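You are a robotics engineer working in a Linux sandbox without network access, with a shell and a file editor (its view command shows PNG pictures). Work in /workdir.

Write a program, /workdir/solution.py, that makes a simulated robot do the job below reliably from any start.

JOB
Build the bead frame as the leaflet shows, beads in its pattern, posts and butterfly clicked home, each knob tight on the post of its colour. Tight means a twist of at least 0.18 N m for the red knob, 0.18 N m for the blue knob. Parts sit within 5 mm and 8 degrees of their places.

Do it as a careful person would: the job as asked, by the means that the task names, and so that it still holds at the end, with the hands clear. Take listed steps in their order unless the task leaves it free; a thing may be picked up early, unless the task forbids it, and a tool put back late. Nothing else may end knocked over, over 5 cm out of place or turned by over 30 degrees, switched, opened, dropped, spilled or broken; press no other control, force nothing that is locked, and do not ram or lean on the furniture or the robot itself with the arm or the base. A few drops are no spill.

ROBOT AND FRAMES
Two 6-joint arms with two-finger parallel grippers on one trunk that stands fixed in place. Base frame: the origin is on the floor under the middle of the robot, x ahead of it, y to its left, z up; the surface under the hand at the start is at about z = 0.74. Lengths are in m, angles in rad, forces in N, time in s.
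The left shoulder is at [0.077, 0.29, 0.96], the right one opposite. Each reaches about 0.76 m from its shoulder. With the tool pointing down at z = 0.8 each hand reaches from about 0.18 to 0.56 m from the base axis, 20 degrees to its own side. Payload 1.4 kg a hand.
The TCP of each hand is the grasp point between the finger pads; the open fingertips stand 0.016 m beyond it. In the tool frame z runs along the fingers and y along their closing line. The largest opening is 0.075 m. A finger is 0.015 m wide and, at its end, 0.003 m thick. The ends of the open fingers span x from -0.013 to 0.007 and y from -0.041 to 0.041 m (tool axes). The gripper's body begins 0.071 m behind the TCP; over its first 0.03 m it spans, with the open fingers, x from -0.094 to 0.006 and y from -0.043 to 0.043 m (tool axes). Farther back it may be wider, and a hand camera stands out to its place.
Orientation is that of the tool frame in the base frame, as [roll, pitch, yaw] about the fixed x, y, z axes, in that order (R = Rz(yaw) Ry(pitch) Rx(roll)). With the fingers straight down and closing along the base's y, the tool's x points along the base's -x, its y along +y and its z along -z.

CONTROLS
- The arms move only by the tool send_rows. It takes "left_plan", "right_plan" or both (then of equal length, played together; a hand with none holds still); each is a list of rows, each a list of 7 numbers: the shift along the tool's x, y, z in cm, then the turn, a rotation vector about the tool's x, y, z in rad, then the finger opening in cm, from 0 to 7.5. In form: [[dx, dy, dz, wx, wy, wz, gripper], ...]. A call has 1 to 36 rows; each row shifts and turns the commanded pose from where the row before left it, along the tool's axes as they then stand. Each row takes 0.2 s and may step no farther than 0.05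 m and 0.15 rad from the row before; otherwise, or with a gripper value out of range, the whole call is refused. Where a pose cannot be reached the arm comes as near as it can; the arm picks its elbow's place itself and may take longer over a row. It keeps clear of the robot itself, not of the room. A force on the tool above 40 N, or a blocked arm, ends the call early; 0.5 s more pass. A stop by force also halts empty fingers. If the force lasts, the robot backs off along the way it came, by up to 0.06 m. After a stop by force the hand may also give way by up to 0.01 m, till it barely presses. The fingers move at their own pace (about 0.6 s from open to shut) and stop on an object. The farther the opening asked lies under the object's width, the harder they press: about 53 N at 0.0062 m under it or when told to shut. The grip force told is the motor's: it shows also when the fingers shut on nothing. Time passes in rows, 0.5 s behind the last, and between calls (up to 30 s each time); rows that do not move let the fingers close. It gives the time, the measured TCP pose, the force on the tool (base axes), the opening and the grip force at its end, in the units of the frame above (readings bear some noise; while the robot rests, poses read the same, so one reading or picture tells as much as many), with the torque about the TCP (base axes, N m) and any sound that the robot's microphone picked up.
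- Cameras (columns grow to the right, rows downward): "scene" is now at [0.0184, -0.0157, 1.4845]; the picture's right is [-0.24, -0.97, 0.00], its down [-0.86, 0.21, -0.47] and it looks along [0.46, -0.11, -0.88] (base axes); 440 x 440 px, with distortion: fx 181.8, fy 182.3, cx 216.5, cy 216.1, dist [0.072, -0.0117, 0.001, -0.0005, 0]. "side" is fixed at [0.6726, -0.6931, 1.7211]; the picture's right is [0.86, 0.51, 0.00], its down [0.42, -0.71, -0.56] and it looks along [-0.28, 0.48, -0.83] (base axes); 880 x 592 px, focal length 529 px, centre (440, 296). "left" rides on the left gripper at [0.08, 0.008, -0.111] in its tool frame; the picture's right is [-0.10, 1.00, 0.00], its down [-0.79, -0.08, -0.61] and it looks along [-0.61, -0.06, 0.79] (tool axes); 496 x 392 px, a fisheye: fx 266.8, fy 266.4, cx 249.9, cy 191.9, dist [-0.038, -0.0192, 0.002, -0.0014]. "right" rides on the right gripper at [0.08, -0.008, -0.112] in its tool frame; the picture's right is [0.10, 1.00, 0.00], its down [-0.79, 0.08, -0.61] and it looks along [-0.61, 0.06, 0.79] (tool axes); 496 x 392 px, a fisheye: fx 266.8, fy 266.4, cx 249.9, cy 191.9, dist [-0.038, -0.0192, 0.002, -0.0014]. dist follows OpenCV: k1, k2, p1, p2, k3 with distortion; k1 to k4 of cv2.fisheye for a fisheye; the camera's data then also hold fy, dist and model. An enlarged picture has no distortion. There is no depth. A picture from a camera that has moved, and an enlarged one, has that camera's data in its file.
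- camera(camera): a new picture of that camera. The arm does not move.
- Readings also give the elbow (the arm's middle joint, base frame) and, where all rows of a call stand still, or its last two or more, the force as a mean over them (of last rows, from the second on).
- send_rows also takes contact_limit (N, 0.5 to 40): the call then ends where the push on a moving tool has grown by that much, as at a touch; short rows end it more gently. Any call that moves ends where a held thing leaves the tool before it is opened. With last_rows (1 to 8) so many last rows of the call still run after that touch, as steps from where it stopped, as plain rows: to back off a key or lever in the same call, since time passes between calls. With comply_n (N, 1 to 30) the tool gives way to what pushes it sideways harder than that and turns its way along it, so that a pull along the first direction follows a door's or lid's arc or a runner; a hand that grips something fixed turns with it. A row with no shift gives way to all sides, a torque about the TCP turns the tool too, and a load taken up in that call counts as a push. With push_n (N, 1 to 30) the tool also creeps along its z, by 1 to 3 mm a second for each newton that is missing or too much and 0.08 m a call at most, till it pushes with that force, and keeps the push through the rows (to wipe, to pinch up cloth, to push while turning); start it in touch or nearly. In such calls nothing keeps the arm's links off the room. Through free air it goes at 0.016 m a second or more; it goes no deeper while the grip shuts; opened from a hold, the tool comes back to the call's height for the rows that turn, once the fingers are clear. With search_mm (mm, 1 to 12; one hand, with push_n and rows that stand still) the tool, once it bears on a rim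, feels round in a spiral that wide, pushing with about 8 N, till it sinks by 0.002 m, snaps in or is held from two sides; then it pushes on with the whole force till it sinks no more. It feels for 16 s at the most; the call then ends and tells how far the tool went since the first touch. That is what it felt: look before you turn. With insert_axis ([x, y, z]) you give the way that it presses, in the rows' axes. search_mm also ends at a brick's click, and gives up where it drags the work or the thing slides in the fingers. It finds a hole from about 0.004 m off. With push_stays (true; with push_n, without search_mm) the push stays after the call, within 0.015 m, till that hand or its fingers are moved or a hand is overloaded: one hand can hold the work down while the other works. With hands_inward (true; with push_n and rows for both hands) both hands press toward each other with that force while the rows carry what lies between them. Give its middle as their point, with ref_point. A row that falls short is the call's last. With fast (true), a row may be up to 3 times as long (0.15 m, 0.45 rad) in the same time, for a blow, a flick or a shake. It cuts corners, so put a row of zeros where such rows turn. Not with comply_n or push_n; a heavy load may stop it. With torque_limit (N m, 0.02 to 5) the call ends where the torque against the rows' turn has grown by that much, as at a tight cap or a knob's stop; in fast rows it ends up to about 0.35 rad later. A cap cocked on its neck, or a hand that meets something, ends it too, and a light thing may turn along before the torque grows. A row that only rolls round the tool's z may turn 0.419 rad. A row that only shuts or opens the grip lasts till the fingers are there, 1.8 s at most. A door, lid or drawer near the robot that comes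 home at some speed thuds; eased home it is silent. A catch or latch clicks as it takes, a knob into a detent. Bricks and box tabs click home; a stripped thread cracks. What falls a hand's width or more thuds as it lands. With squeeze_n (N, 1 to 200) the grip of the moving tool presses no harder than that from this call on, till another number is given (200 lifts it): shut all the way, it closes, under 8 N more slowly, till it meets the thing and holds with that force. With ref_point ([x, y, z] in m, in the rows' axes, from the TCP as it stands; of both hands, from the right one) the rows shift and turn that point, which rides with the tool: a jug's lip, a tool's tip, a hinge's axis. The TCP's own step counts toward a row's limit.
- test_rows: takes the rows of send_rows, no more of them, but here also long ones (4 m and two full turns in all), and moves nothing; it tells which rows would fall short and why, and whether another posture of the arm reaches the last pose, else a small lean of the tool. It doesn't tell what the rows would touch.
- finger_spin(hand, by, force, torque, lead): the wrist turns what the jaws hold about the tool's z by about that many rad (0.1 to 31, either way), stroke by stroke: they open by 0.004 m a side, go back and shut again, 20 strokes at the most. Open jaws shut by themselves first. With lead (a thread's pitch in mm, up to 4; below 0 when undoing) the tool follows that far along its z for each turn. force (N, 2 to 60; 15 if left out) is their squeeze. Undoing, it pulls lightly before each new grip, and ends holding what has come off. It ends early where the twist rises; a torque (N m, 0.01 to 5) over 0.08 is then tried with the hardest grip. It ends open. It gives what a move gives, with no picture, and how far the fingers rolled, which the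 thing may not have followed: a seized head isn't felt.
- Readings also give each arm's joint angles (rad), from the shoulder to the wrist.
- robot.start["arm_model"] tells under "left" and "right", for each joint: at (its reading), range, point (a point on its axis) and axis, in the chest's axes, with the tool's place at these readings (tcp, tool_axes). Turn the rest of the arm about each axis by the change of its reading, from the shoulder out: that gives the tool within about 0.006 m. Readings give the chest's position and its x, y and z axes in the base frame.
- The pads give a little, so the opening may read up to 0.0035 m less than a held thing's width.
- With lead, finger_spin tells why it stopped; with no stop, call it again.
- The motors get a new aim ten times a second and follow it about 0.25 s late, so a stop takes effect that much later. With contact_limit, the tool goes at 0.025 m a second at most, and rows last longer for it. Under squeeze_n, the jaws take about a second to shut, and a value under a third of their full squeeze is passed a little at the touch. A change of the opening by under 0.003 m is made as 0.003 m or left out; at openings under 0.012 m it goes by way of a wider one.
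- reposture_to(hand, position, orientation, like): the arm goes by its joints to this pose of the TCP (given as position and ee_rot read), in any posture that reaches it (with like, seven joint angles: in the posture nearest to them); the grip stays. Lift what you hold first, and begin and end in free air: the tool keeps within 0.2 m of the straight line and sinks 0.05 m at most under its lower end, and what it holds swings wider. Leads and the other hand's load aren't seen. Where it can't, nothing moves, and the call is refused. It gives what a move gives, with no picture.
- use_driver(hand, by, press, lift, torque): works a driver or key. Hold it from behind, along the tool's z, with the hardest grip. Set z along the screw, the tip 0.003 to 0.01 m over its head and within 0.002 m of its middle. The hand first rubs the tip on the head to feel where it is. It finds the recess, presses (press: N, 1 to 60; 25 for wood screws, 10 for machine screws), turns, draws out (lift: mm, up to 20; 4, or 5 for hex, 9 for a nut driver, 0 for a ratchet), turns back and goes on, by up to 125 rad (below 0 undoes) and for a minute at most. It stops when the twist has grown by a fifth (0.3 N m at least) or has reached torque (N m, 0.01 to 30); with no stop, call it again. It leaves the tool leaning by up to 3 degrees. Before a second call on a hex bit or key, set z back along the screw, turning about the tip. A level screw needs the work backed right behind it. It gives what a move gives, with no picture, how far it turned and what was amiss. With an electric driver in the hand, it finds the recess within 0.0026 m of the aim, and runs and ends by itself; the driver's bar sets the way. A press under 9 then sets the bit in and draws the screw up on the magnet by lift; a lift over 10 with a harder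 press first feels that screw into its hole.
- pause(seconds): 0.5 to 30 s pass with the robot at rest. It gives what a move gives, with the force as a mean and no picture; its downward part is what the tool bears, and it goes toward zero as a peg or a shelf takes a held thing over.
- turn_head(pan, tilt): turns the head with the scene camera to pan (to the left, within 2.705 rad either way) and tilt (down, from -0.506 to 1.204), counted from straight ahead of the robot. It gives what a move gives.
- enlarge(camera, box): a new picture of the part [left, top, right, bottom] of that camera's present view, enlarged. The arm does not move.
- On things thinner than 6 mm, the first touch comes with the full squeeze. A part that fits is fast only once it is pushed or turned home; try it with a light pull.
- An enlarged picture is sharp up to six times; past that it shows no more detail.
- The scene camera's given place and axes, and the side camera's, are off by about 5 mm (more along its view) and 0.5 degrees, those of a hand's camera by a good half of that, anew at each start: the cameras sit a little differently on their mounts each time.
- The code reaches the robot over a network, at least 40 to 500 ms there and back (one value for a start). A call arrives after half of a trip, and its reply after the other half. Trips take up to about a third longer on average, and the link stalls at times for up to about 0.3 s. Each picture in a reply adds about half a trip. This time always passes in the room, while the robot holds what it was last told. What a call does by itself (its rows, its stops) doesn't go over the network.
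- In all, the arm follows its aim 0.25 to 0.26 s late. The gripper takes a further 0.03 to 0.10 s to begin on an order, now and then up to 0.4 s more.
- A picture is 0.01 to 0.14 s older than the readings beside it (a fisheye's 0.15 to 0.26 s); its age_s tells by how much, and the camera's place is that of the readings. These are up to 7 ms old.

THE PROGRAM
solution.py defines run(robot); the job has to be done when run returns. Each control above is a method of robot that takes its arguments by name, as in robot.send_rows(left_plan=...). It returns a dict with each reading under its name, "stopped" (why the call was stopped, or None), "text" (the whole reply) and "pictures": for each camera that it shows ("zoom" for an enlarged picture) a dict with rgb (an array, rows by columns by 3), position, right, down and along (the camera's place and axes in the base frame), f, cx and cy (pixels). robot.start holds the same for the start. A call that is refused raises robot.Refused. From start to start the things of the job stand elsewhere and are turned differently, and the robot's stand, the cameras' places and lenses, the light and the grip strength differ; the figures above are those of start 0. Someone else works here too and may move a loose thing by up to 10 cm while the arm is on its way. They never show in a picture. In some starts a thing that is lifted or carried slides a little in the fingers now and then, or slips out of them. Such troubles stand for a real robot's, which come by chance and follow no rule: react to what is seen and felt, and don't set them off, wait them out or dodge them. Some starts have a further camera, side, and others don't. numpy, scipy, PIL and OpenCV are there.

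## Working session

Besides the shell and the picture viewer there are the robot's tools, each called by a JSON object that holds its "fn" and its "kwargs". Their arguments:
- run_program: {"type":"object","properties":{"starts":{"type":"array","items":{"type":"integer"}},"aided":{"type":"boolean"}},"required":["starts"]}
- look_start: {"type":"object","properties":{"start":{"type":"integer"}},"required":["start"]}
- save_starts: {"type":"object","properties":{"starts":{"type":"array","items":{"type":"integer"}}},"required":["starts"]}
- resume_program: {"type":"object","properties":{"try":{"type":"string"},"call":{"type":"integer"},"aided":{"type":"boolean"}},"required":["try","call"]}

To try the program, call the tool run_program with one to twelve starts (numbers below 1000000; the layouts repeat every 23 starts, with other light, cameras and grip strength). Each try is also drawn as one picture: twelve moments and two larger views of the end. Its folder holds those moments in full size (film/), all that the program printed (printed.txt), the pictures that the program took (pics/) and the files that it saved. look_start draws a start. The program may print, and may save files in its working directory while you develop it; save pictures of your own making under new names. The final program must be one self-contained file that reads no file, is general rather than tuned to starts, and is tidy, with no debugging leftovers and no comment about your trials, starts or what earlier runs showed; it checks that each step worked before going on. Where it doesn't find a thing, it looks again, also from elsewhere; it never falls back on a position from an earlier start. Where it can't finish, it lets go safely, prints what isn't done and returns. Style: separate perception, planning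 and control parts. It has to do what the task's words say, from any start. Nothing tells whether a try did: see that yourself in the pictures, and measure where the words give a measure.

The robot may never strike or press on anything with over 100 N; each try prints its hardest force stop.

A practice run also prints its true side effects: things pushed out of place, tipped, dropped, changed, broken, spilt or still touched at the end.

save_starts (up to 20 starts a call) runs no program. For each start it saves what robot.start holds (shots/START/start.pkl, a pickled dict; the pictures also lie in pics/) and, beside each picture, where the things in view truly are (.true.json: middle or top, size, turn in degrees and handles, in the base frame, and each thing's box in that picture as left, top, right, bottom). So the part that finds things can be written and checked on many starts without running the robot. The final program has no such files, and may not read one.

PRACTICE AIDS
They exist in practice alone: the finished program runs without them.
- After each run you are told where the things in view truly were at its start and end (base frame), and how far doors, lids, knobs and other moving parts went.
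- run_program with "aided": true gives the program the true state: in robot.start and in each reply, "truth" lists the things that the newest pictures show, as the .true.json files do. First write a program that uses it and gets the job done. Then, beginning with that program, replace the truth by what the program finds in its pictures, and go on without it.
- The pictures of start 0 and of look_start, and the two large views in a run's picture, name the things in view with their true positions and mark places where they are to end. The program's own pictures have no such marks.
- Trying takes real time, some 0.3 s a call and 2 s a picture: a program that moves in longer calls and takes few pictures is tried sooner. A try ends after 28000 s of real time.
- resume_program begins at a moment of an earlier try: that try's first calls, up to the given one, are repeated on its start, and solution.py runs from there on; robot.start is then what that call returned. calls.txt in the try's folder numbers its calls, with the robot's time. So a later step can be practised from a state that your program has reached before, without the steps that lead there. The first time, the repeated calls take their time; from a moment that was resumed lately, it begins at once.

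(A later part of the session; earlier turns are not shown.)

View /tmp/m1.png

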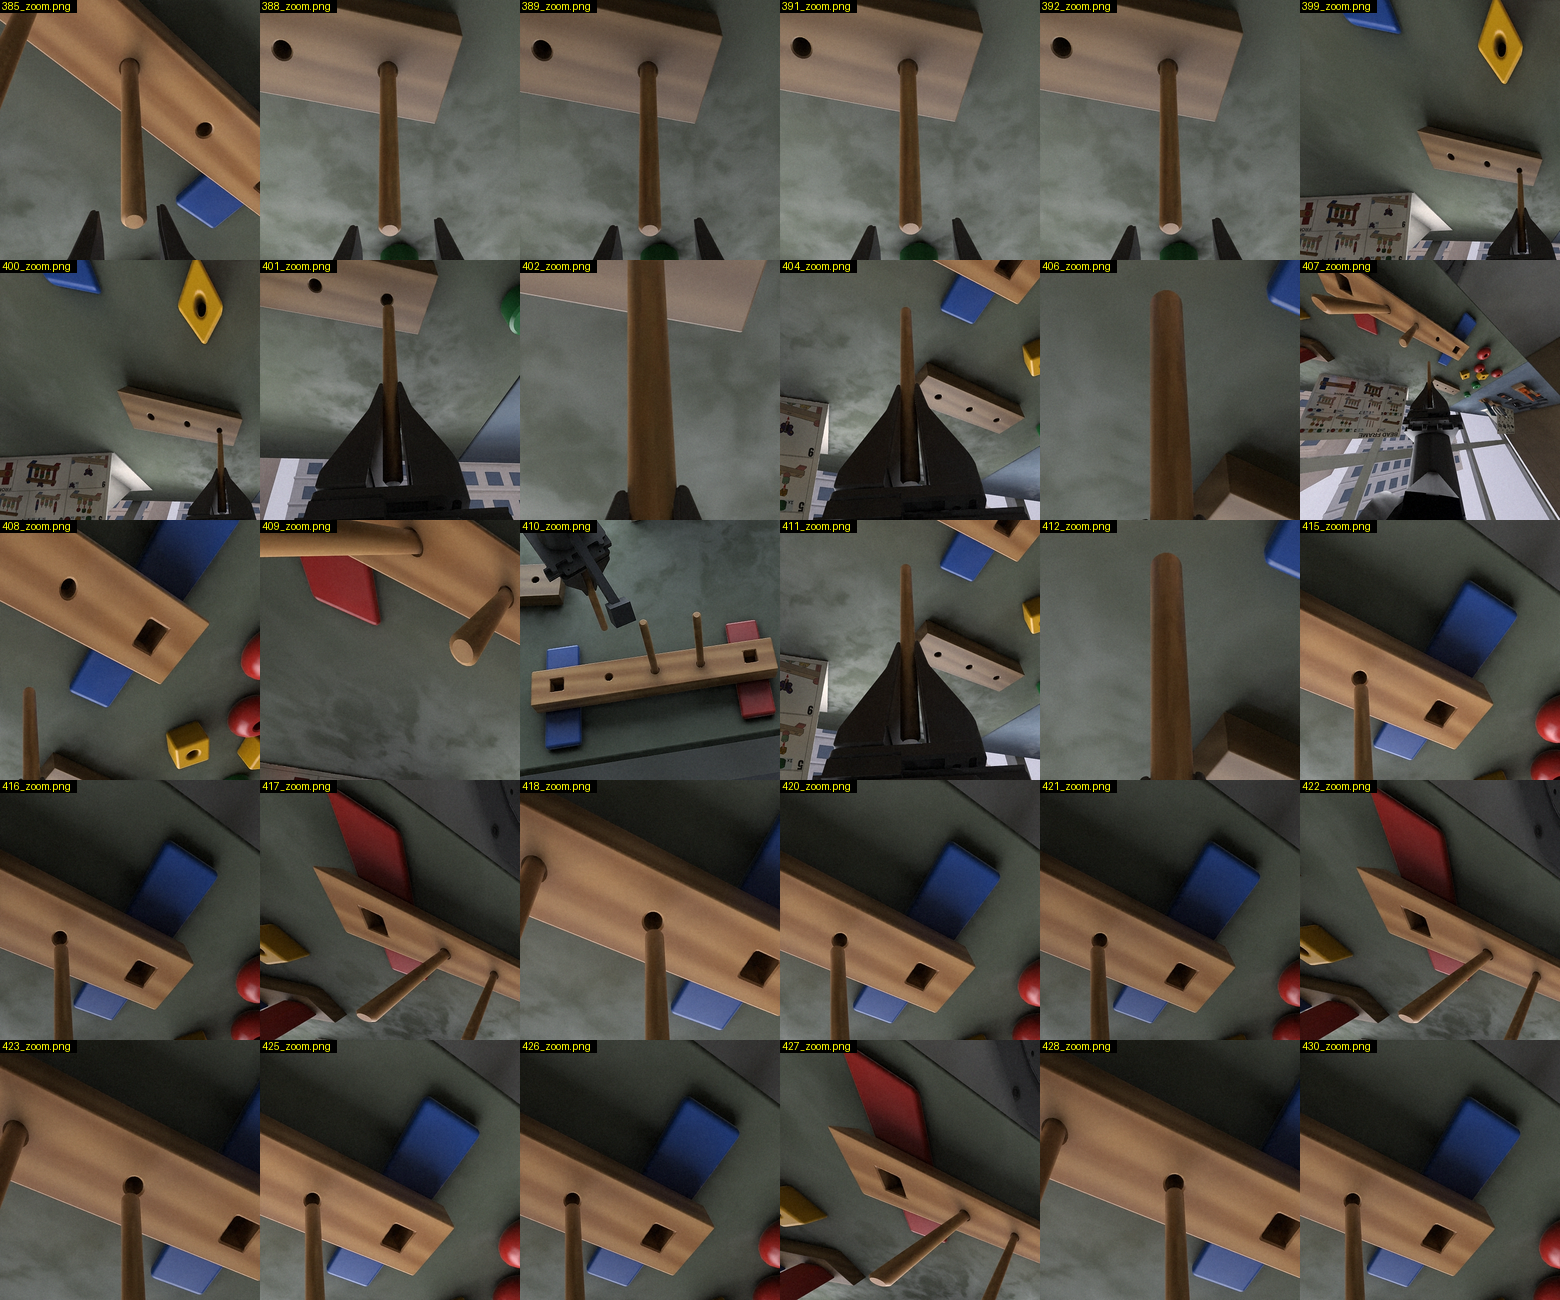

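```bash
cd /workdir; ls; ls runs | tail -30
```

```text
build.sh
dev
pics
runs
shots
solution.py
src
start0
survey.py
048_start188
048_start189
048_start193
048_start195
048_start196
049_start171
050_start184
050_start190
050_start191
050_start194
050_start197
050_start198
050_start199
050_start201
050_start202
050_start203
050_start205
050_start206
051_start208
051_start209
051_start210
051_start211
051_start212
051_start215
051_start216
051_start217
051_start218
051_start219
051_start223
051_start227
```

```bash
cd /workdir; cat runs/051_start211/printed.txt; sed -n '360,445p' runs/051_start211/calls.txt | cut -c1-200; ls runs/051_start211/pics | tail -80 | tr '\n' ' '
```

```text
Trouble: the left arm was held up on its way.
Trouble: the ball has slipped out of the left hand.
Trouble: the ball is not in its place.
Trouble: the frame is not to be found.
Trouble: the frame is not to be found.
Trouble: the frame is not to be found.
Giving up: the same step has failed again and again.
Not built in: ball, cube, drum, drum, ball, cube, cube, drum, ball, red post, blue post, rail, red knob, blue knob, butterfly.
360 467.8 s enlarge
361 468.1 s enlarge
362 468.5 s enlarge
363 471.4 s send_rows
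364 471.6 s enlarge
365 471.9 s enlarge
366 472.2 s enlarge
367 472.7 s enlarge
368 473.0 s enlarge
369 473.3 s enlarge
370 473.6 s enlarge
371 474.0 s enlarge
372 475.8 s send_rows
373 476.8 s send_rows
374 477.0 s enlarge
375 477.4 s enlarge
376 477.6 s enlarge
377 477.9 s enlarge
378 479.1 s send_rows
379 479.2 s enlarge
380 479.5 s enlarge
381 479.8 s enlarge
382 480.1 s enlarge
383 481.2 s send_rows
384 481.4 s enlarge
385 481.7 s enlarge
386 482.0 s enlarge
387 482.4 s enlarge
388 483.5 s send_rows
389 483.7 s enlarge
390 484.0 s enlarge
391 484.2 s enlarge
392 484.5 s enlarge
393 485.7 s send_rows
394 489.2 s send_rows
395 490.7 s send_rows
396 492.2 s send_rows
397 493.3 s send_rows
398 495.2 s send_rows
399 495.4 s enlarge
400 495.7 s enlarge
401 496.1 s enlarge
402 496.4 s enlarge
403 496.7 s enlarge
404 499.4 s send_rows
405 505.0 s send_rows
406 505.2 s enlarge
407 505.5 s enlarge
408 506.9 s send_rows
409 507.1 s enlarge
410 507.4 s enlarge
411 508.4 s send_rows
412 509.3 s send_rows
413 510.2 s send_rows
414 511.1 s send_rows
415 512.7 s send_rows
416 514.2 s send_rows
417 519.6 s send_rows
418 520.5 s send_rows
419 526.4 s send_rows
420 527.5 s send_rows
421 528.4 s send_rows
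422 532.3 s send_rows
423 532.5 s enlarge
424 532.8 s enlarge
425 533.1 s enlarge
426 533.4 s enlarge
427 533.7 s enlarge
428 534.0 s enlarge
429 534.3 s enlarge
430 534.7 s enlarge
431 543.1 s send_rows
432 543.3 s enlarge
433 543.6 s enlarge
434 551.0 s send_rows
435 551.2 s enlarge
436 551.5 s enlarge
437 553.9 s send_rows
438 556.1 s send_rows
439 556.2 s enlarge
440 556.6 s enlarge
441 558.0 s send_rows
442 558.2 s enlarge
443 558.5 s enlarge
444 559.5 s send_rows
445 560.4 s send_rows
508_zoom.json 508_zoom.png 509_zoom.json 509_zoom.png 510_zoom.json 510_zoom.png 511_zoom.json 511_zoom.png 516_zoom.json 516_zoom.png 517_zoom.json 517_zoom.png 520_zoom.json 520_zoom.png 521_zoom.json 521_zoom.png 523_zoom.json 523_zoom.png 524_zoom.json 524_zoom.png 525_zoom.json 525_zoom.png 526_zoom.json 526_zoom.png 527_zoom.json 527_zoom.png 528_zoom.json 528_zoom.png 530_zoom.json 530_zoom.png 531_zoom.json 531_zoom.png 534_zoom.json 534_zoom.png 535_zoom.json 535_zoom.png 536_zoom.json 536_zoom.png 537_zoom.json 537_zoom.png 538_zoom.json 538_zoom.png 539_zoom.json 539_zoom.png 540_zoom.json 540_zoom.png 541_zoom.json 541_zoom.png 542_zoom.json 542_zoom.png 543_zoom.json 543_zoom.png 544_zoom.json 544_zoom.png 545_zoom.json 545_zoom.png 546_zoom.json 546_zoom.png 547_zoom.json 547_zoom.png 548_zoom.json 548_zoom.png 549_zoom.json 549_zoom.png 550_zoom.json 550_zoom.png 552_zoom.json 552_zoom.png 553_zoom.json 553_zoom.png 554_zoom.json 554_zoom.png 555_zoom.json 555_zoom.png 556_zoom.json 556_zoom.png 557_zoom.json 557_zoom.png 558_zoom.json 558_zoom.png 
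```

```bash
cd /workdir; cat src/g_control.py
```

```text
# ======================================================================================
# Control: the arms and the cameras.
# ======================================================================================

class Trouble(Exception):
    """A step went wrong in a way that a new look may mend."""


def read_pose(reply, hand):
    return frame(reply[hand + "_position"], Rotation.from_euler("xyz", reply[hand + "_ee_rot"]).as_matrix())


class Arm:
    """One arm. Its methods take true poses; the commands are given in terms of the readings."""

    def __init__(self, robot, hand):
        self.robot, self.hand, self.load = robot, hand, None
        self.note(robot.start)
        self.model = ArmModel(hand, inverse(self.reading) @ given_pose(robot.start["pictures"][hand]))
        self.opening, self.snaps = WIDEST, 0
        self.start_afresh()

    def start_afresh(self):
        """Takes the command to be where the arm is, without trim for friction or bracing for a push."""
        self.command, self.trim, self.bracing = self.reading, np.zeros(6), np.eye(4)

    def note(self, reply):
        self.reading, self.width = read_pose(reply, self.hand), reply[self.hand + "_width"]
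        if self.load:
            self.load.thing.pose = self.pose @ self.load.pose

    @property
    def joints(self):
        return self.model.true_joints(solve_joints(self.hand, self.reading))

    @property
    def pose(self):
        return self.model.tool(self.joints)

    @property
    def parked(self):
        return np.abs(self.joints - PARKED).max() < 0.15

    @property
    def downward(self):
        """The direction in the readings that truly leads straight down."""
        high, low = self.model.reading(self.model.solve(np.array([self.pose, raised(self.pose, -0.005)])))
        return unit(low[:3, 3] - high[:3, 3])

    def at(self, thing):
        return np.linalg.norm(self.pose[:3, 3] - thing.centre) < 0.03

    def rows_through(self, commands):
        steps = [inverse(a) @ b for a, b in zip(commands, commands[1:])]
        rows = [[*step[:3, 3] * 100, *rotation_vector(step[:3, :3]), self.opening * 100] for step in steps]
        return {self.hand + "_plan": np.array(rows, float).tolist()}

    def finish(self, reply, options):
        """Takes in a reply; where the robot went its own way, later rows start from where it is."""
        self.note(reply)
        self.snaps += "snap" in reply["text"]
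        if "push_n" in options:
            self.command = frame(self.downward * (self.command[2, 3] - self.reading[2, 3])) @ self.command
            self.trim[2] = 0
        if reply["stopped"] or "search_mm" in options or gap(self.reading, self.command)[0] > 0.04:
            self.start_afresh()
        if self.load and self.opening == 0 and self.width < self.load.width - 0.008:
            raise Trouble(f"the {self.load.thing.kind} has slipped out of the {self.hand} hand")

    def send(self, commands, **options):
        for first in range(0, len(commands), 36):
            part = [self.command, *commands[first:first + 36]]
            reply = self.robot.send_rows(**self.rows_through(part), **options)
            self.command = part[-1]
            self.finish(reply, options)
            if reply["stopped"]:
                break
        return reply

    def commands_along(self, route):
        """A command for each row of a move through postures, slowing down at each of them."""
        commands = []
        for a, b in zip(route, route[1:]):
            fine = np.linspace(0, 1, 40)
            tools = forward(self.hand, a + (b - a) * fine[:, None])[0]
            turns = np.linalg.norm(rotation_vector(np.swapaxes(tools[:-1, :3, :3], 1, 2) @ tools[1:, :3, :3]), axis=1)
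            rows = np.maximum(np.linalg.norm(np.diff(tools[:, :3, 3], axis=0), axis=1) / 0.04, turns / 0.125)
            rows = np.r_[0, np.cumsum(np.maximum(rows, np.abs(b - a).max() / 39 / 0.2))] + 1e-9 * fine
            count = int(rows[-1] + 2.2)
            speeds = np.minimum(1, np.minimum(np.arange(count), np.arange(count)[::-1]) * 0.5 + 0.4)
            shares = np.interp(np.cumsum(speeds) / speeds.sum() * rows[-1], rows, fine)
            commands += list(self.model.reading(a + (b - a) * shares[:, None]))
        return commands

    def follow(self, route):
        self.start_afresh()
        reply = self.send(self.commands_along(route))
        if reply["stopped"] or gap(self.pose, self.model.tool(route[-1]))[0] > 0.04:
            raise Trouble(f"the {self.hand} arm was held up on its way")

    def glide(self, *poses, step=0.014, swing=0.08, **options):
        """Moves in straight lines through the poses."""
        commands, last = [], self.command
        for pose in poses:
            joints = self.model.solve(pose)
            if self.model.slack(joints) < -0.12:
                raise Trouble(f"a pose is out of the {self.hand} arm's reach")
            command = nudged(self.model.reading(joints), self.trim)
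            distance, angle = gap(command, last)
            commands += list(between(last, command, int(max(distance / step, angle / swing)) + 1))
            last = command
        return self.send(commands, **options)

    def creep(self, *poses):
        """Moves through poses one call at a time, making up for friction and load from what the readings show."""
        for pose in poses:
            self.glide(pose)
            limit = np.repeat((0.03, 0.08), 3)
            miss = difference(pose, self.pose)
            self.trim = np.clip(self.trim + miss * np.where(np.abs(miss) > 0.1 * limit, 0.9, 0.6), -limit, limit)

    def relax(self):
        """Takes the load off whatever the hand bears on."""
        self.trim = np.zeros(6)
        self.glide(self.pose)

    def fingers(self, opening):
        self.opening = opening
        return self.send([self.command])

    def pushing(self, force):
        """The options for a push straight down with this force."""
        return {"push_n": force, "insert_axis": [float(v) for v in self.downward @ (self.command @ self.bracing)[:3, :3]]}

    def press(self, force, search=None, rows=5):
        """Pushes straight down, feeling round for a hole if search (mm) is given."""
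        return self.send([self.command] * rows, **self.pushing(force), **({"search_mm": search} if search else {}))

    def brace(self, force):
        """Winds each soft joint up by as much as it gives under this downward push, so that the push stays straight."""
        joints = solve_joints(self.hand, self.reading)
        wound = forward(self.hand, joints - force * joint_effects(self.hand, joints)[:, 2] / STIFFNESS)[0]
        before, self.bracing = self.bracing, inverse(self.reading) @ wound
        rows = self.rows_through([before, *between(before, self.bracing, 3 + int(gap(before, self.bracing)[0] / 0.015))])
        self.finish(self.robot.send_rows(**rows), {})


class Cameras:
    def __init__(self, robot, arms):
        self.robot, self.arms = robot, arms
        self.lenses = {name: robot.start["pictures"][name] for name in GREY_PATCH}
        self.gains = {name: white_balance(name, picture) for name, picture in self.lenses.items()}
        self.calibration = Calibration({hand: arm.model for hand, arm in arms.items()})
        self.head = given_pose(self.lenses["scene"])

    def turn_head(self, pan, tilt):
        self.robot.turn_head(pan=pan, tilt=tilt)
        self.head = given_pose(self.robot.camera(camera="scene")["pictures"]["scene"])

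    def pose(self, name):
        reading = self.head if name == "scene" else solve_joints(name, self.arms[name].reading)
        return self.calibration.camera_pose(name, reading)

    def blinds(self, name):
        """The robot's own bodies that may hide things from this camera."""
        if name in self.arms:
            return [(self.arms[name].pose, solid) for solid in gripper_solids(self.arms[name].width)]
        return [body for arm in self.arms.values() for body in arm_bodies(arm.model, arm.joints, arm.width)]

    def close_ups(self, name, bodies, others, most=4):
        """Sharp views that together show most of the visible outline of the bodies."""
        lens, arm, blinds = self.lenses[name], self.arms.get(name), self.blinds(name)
        points = outline(blank_view(self.pose(name), blinds), bodies, others + blinds)[0]
        pixels = lens_pixels(lens, apply(inverse(self.pose(name)), points))
        left = ((pixels > 5) & (pixels < np.array(lens["rgb"].shape[1::-1]) - 5)).all(1)
        tiles, views = np.abs(pixels[:, None] - pixels).max(2) < (75 if arm else 40), []
        while len(views) < most and left.sum() > 8 and (tiles & left).sum(1).max() > 8:
            tile = tiles[np.argmax((tiles & left).sum(1))] & left
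            views.append(self.look(name, points[tile], 0.006))
            left &= ~tile
        return views

    def look(self, name, points, pad=0.0):
        """An enlarged view of the points, with pad metres to spare around them."""
        lens, local = self.lenses[name], apply(inverse(self.pose(name)), points)
        size = np.array(lens["rgb"].shape[1::-1])
        pixels = np.clip(lens_pixels(lens, local), 0, size)
        half = np.ptp(pixels, axis=0).max() / 2 + pad * lens["f"] / np.linalg.norm(local, axis=1).mean()
        half = int(np.clip(half, size.max() / 12 + 1, size.min() / 2))
        middle = np.clip((pixels.min(0) + pixels.max(0)) / 2, half, size - half).astype(int)
        box = [int(v) for v in (*middle - half, *middle + half)]
        for _ in range(3):
            picture = self.robot.enlarge(camera=name, box=box)["pictures"]["zoom"]
            reading = given_pose(picture)
            if name == "scene":
                break
            arm = self.arms[name]
            before, arm.reading = arm.reading, reading @ inverse(arm.model.given_mount)
            reading = solve_joints(name, arm.reading)
            if gap(before, arm.reading)[0] < 0.0005:
                break
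        view = View(picture["rgb"] * self.gains[name], picture["f"], (picture["cx"] - 0.5, picture["cy"] - 0.5),
                    self.calibration.camera_pose(name, reading), self.blinds(name))
        view.reading = reading
        return view
```

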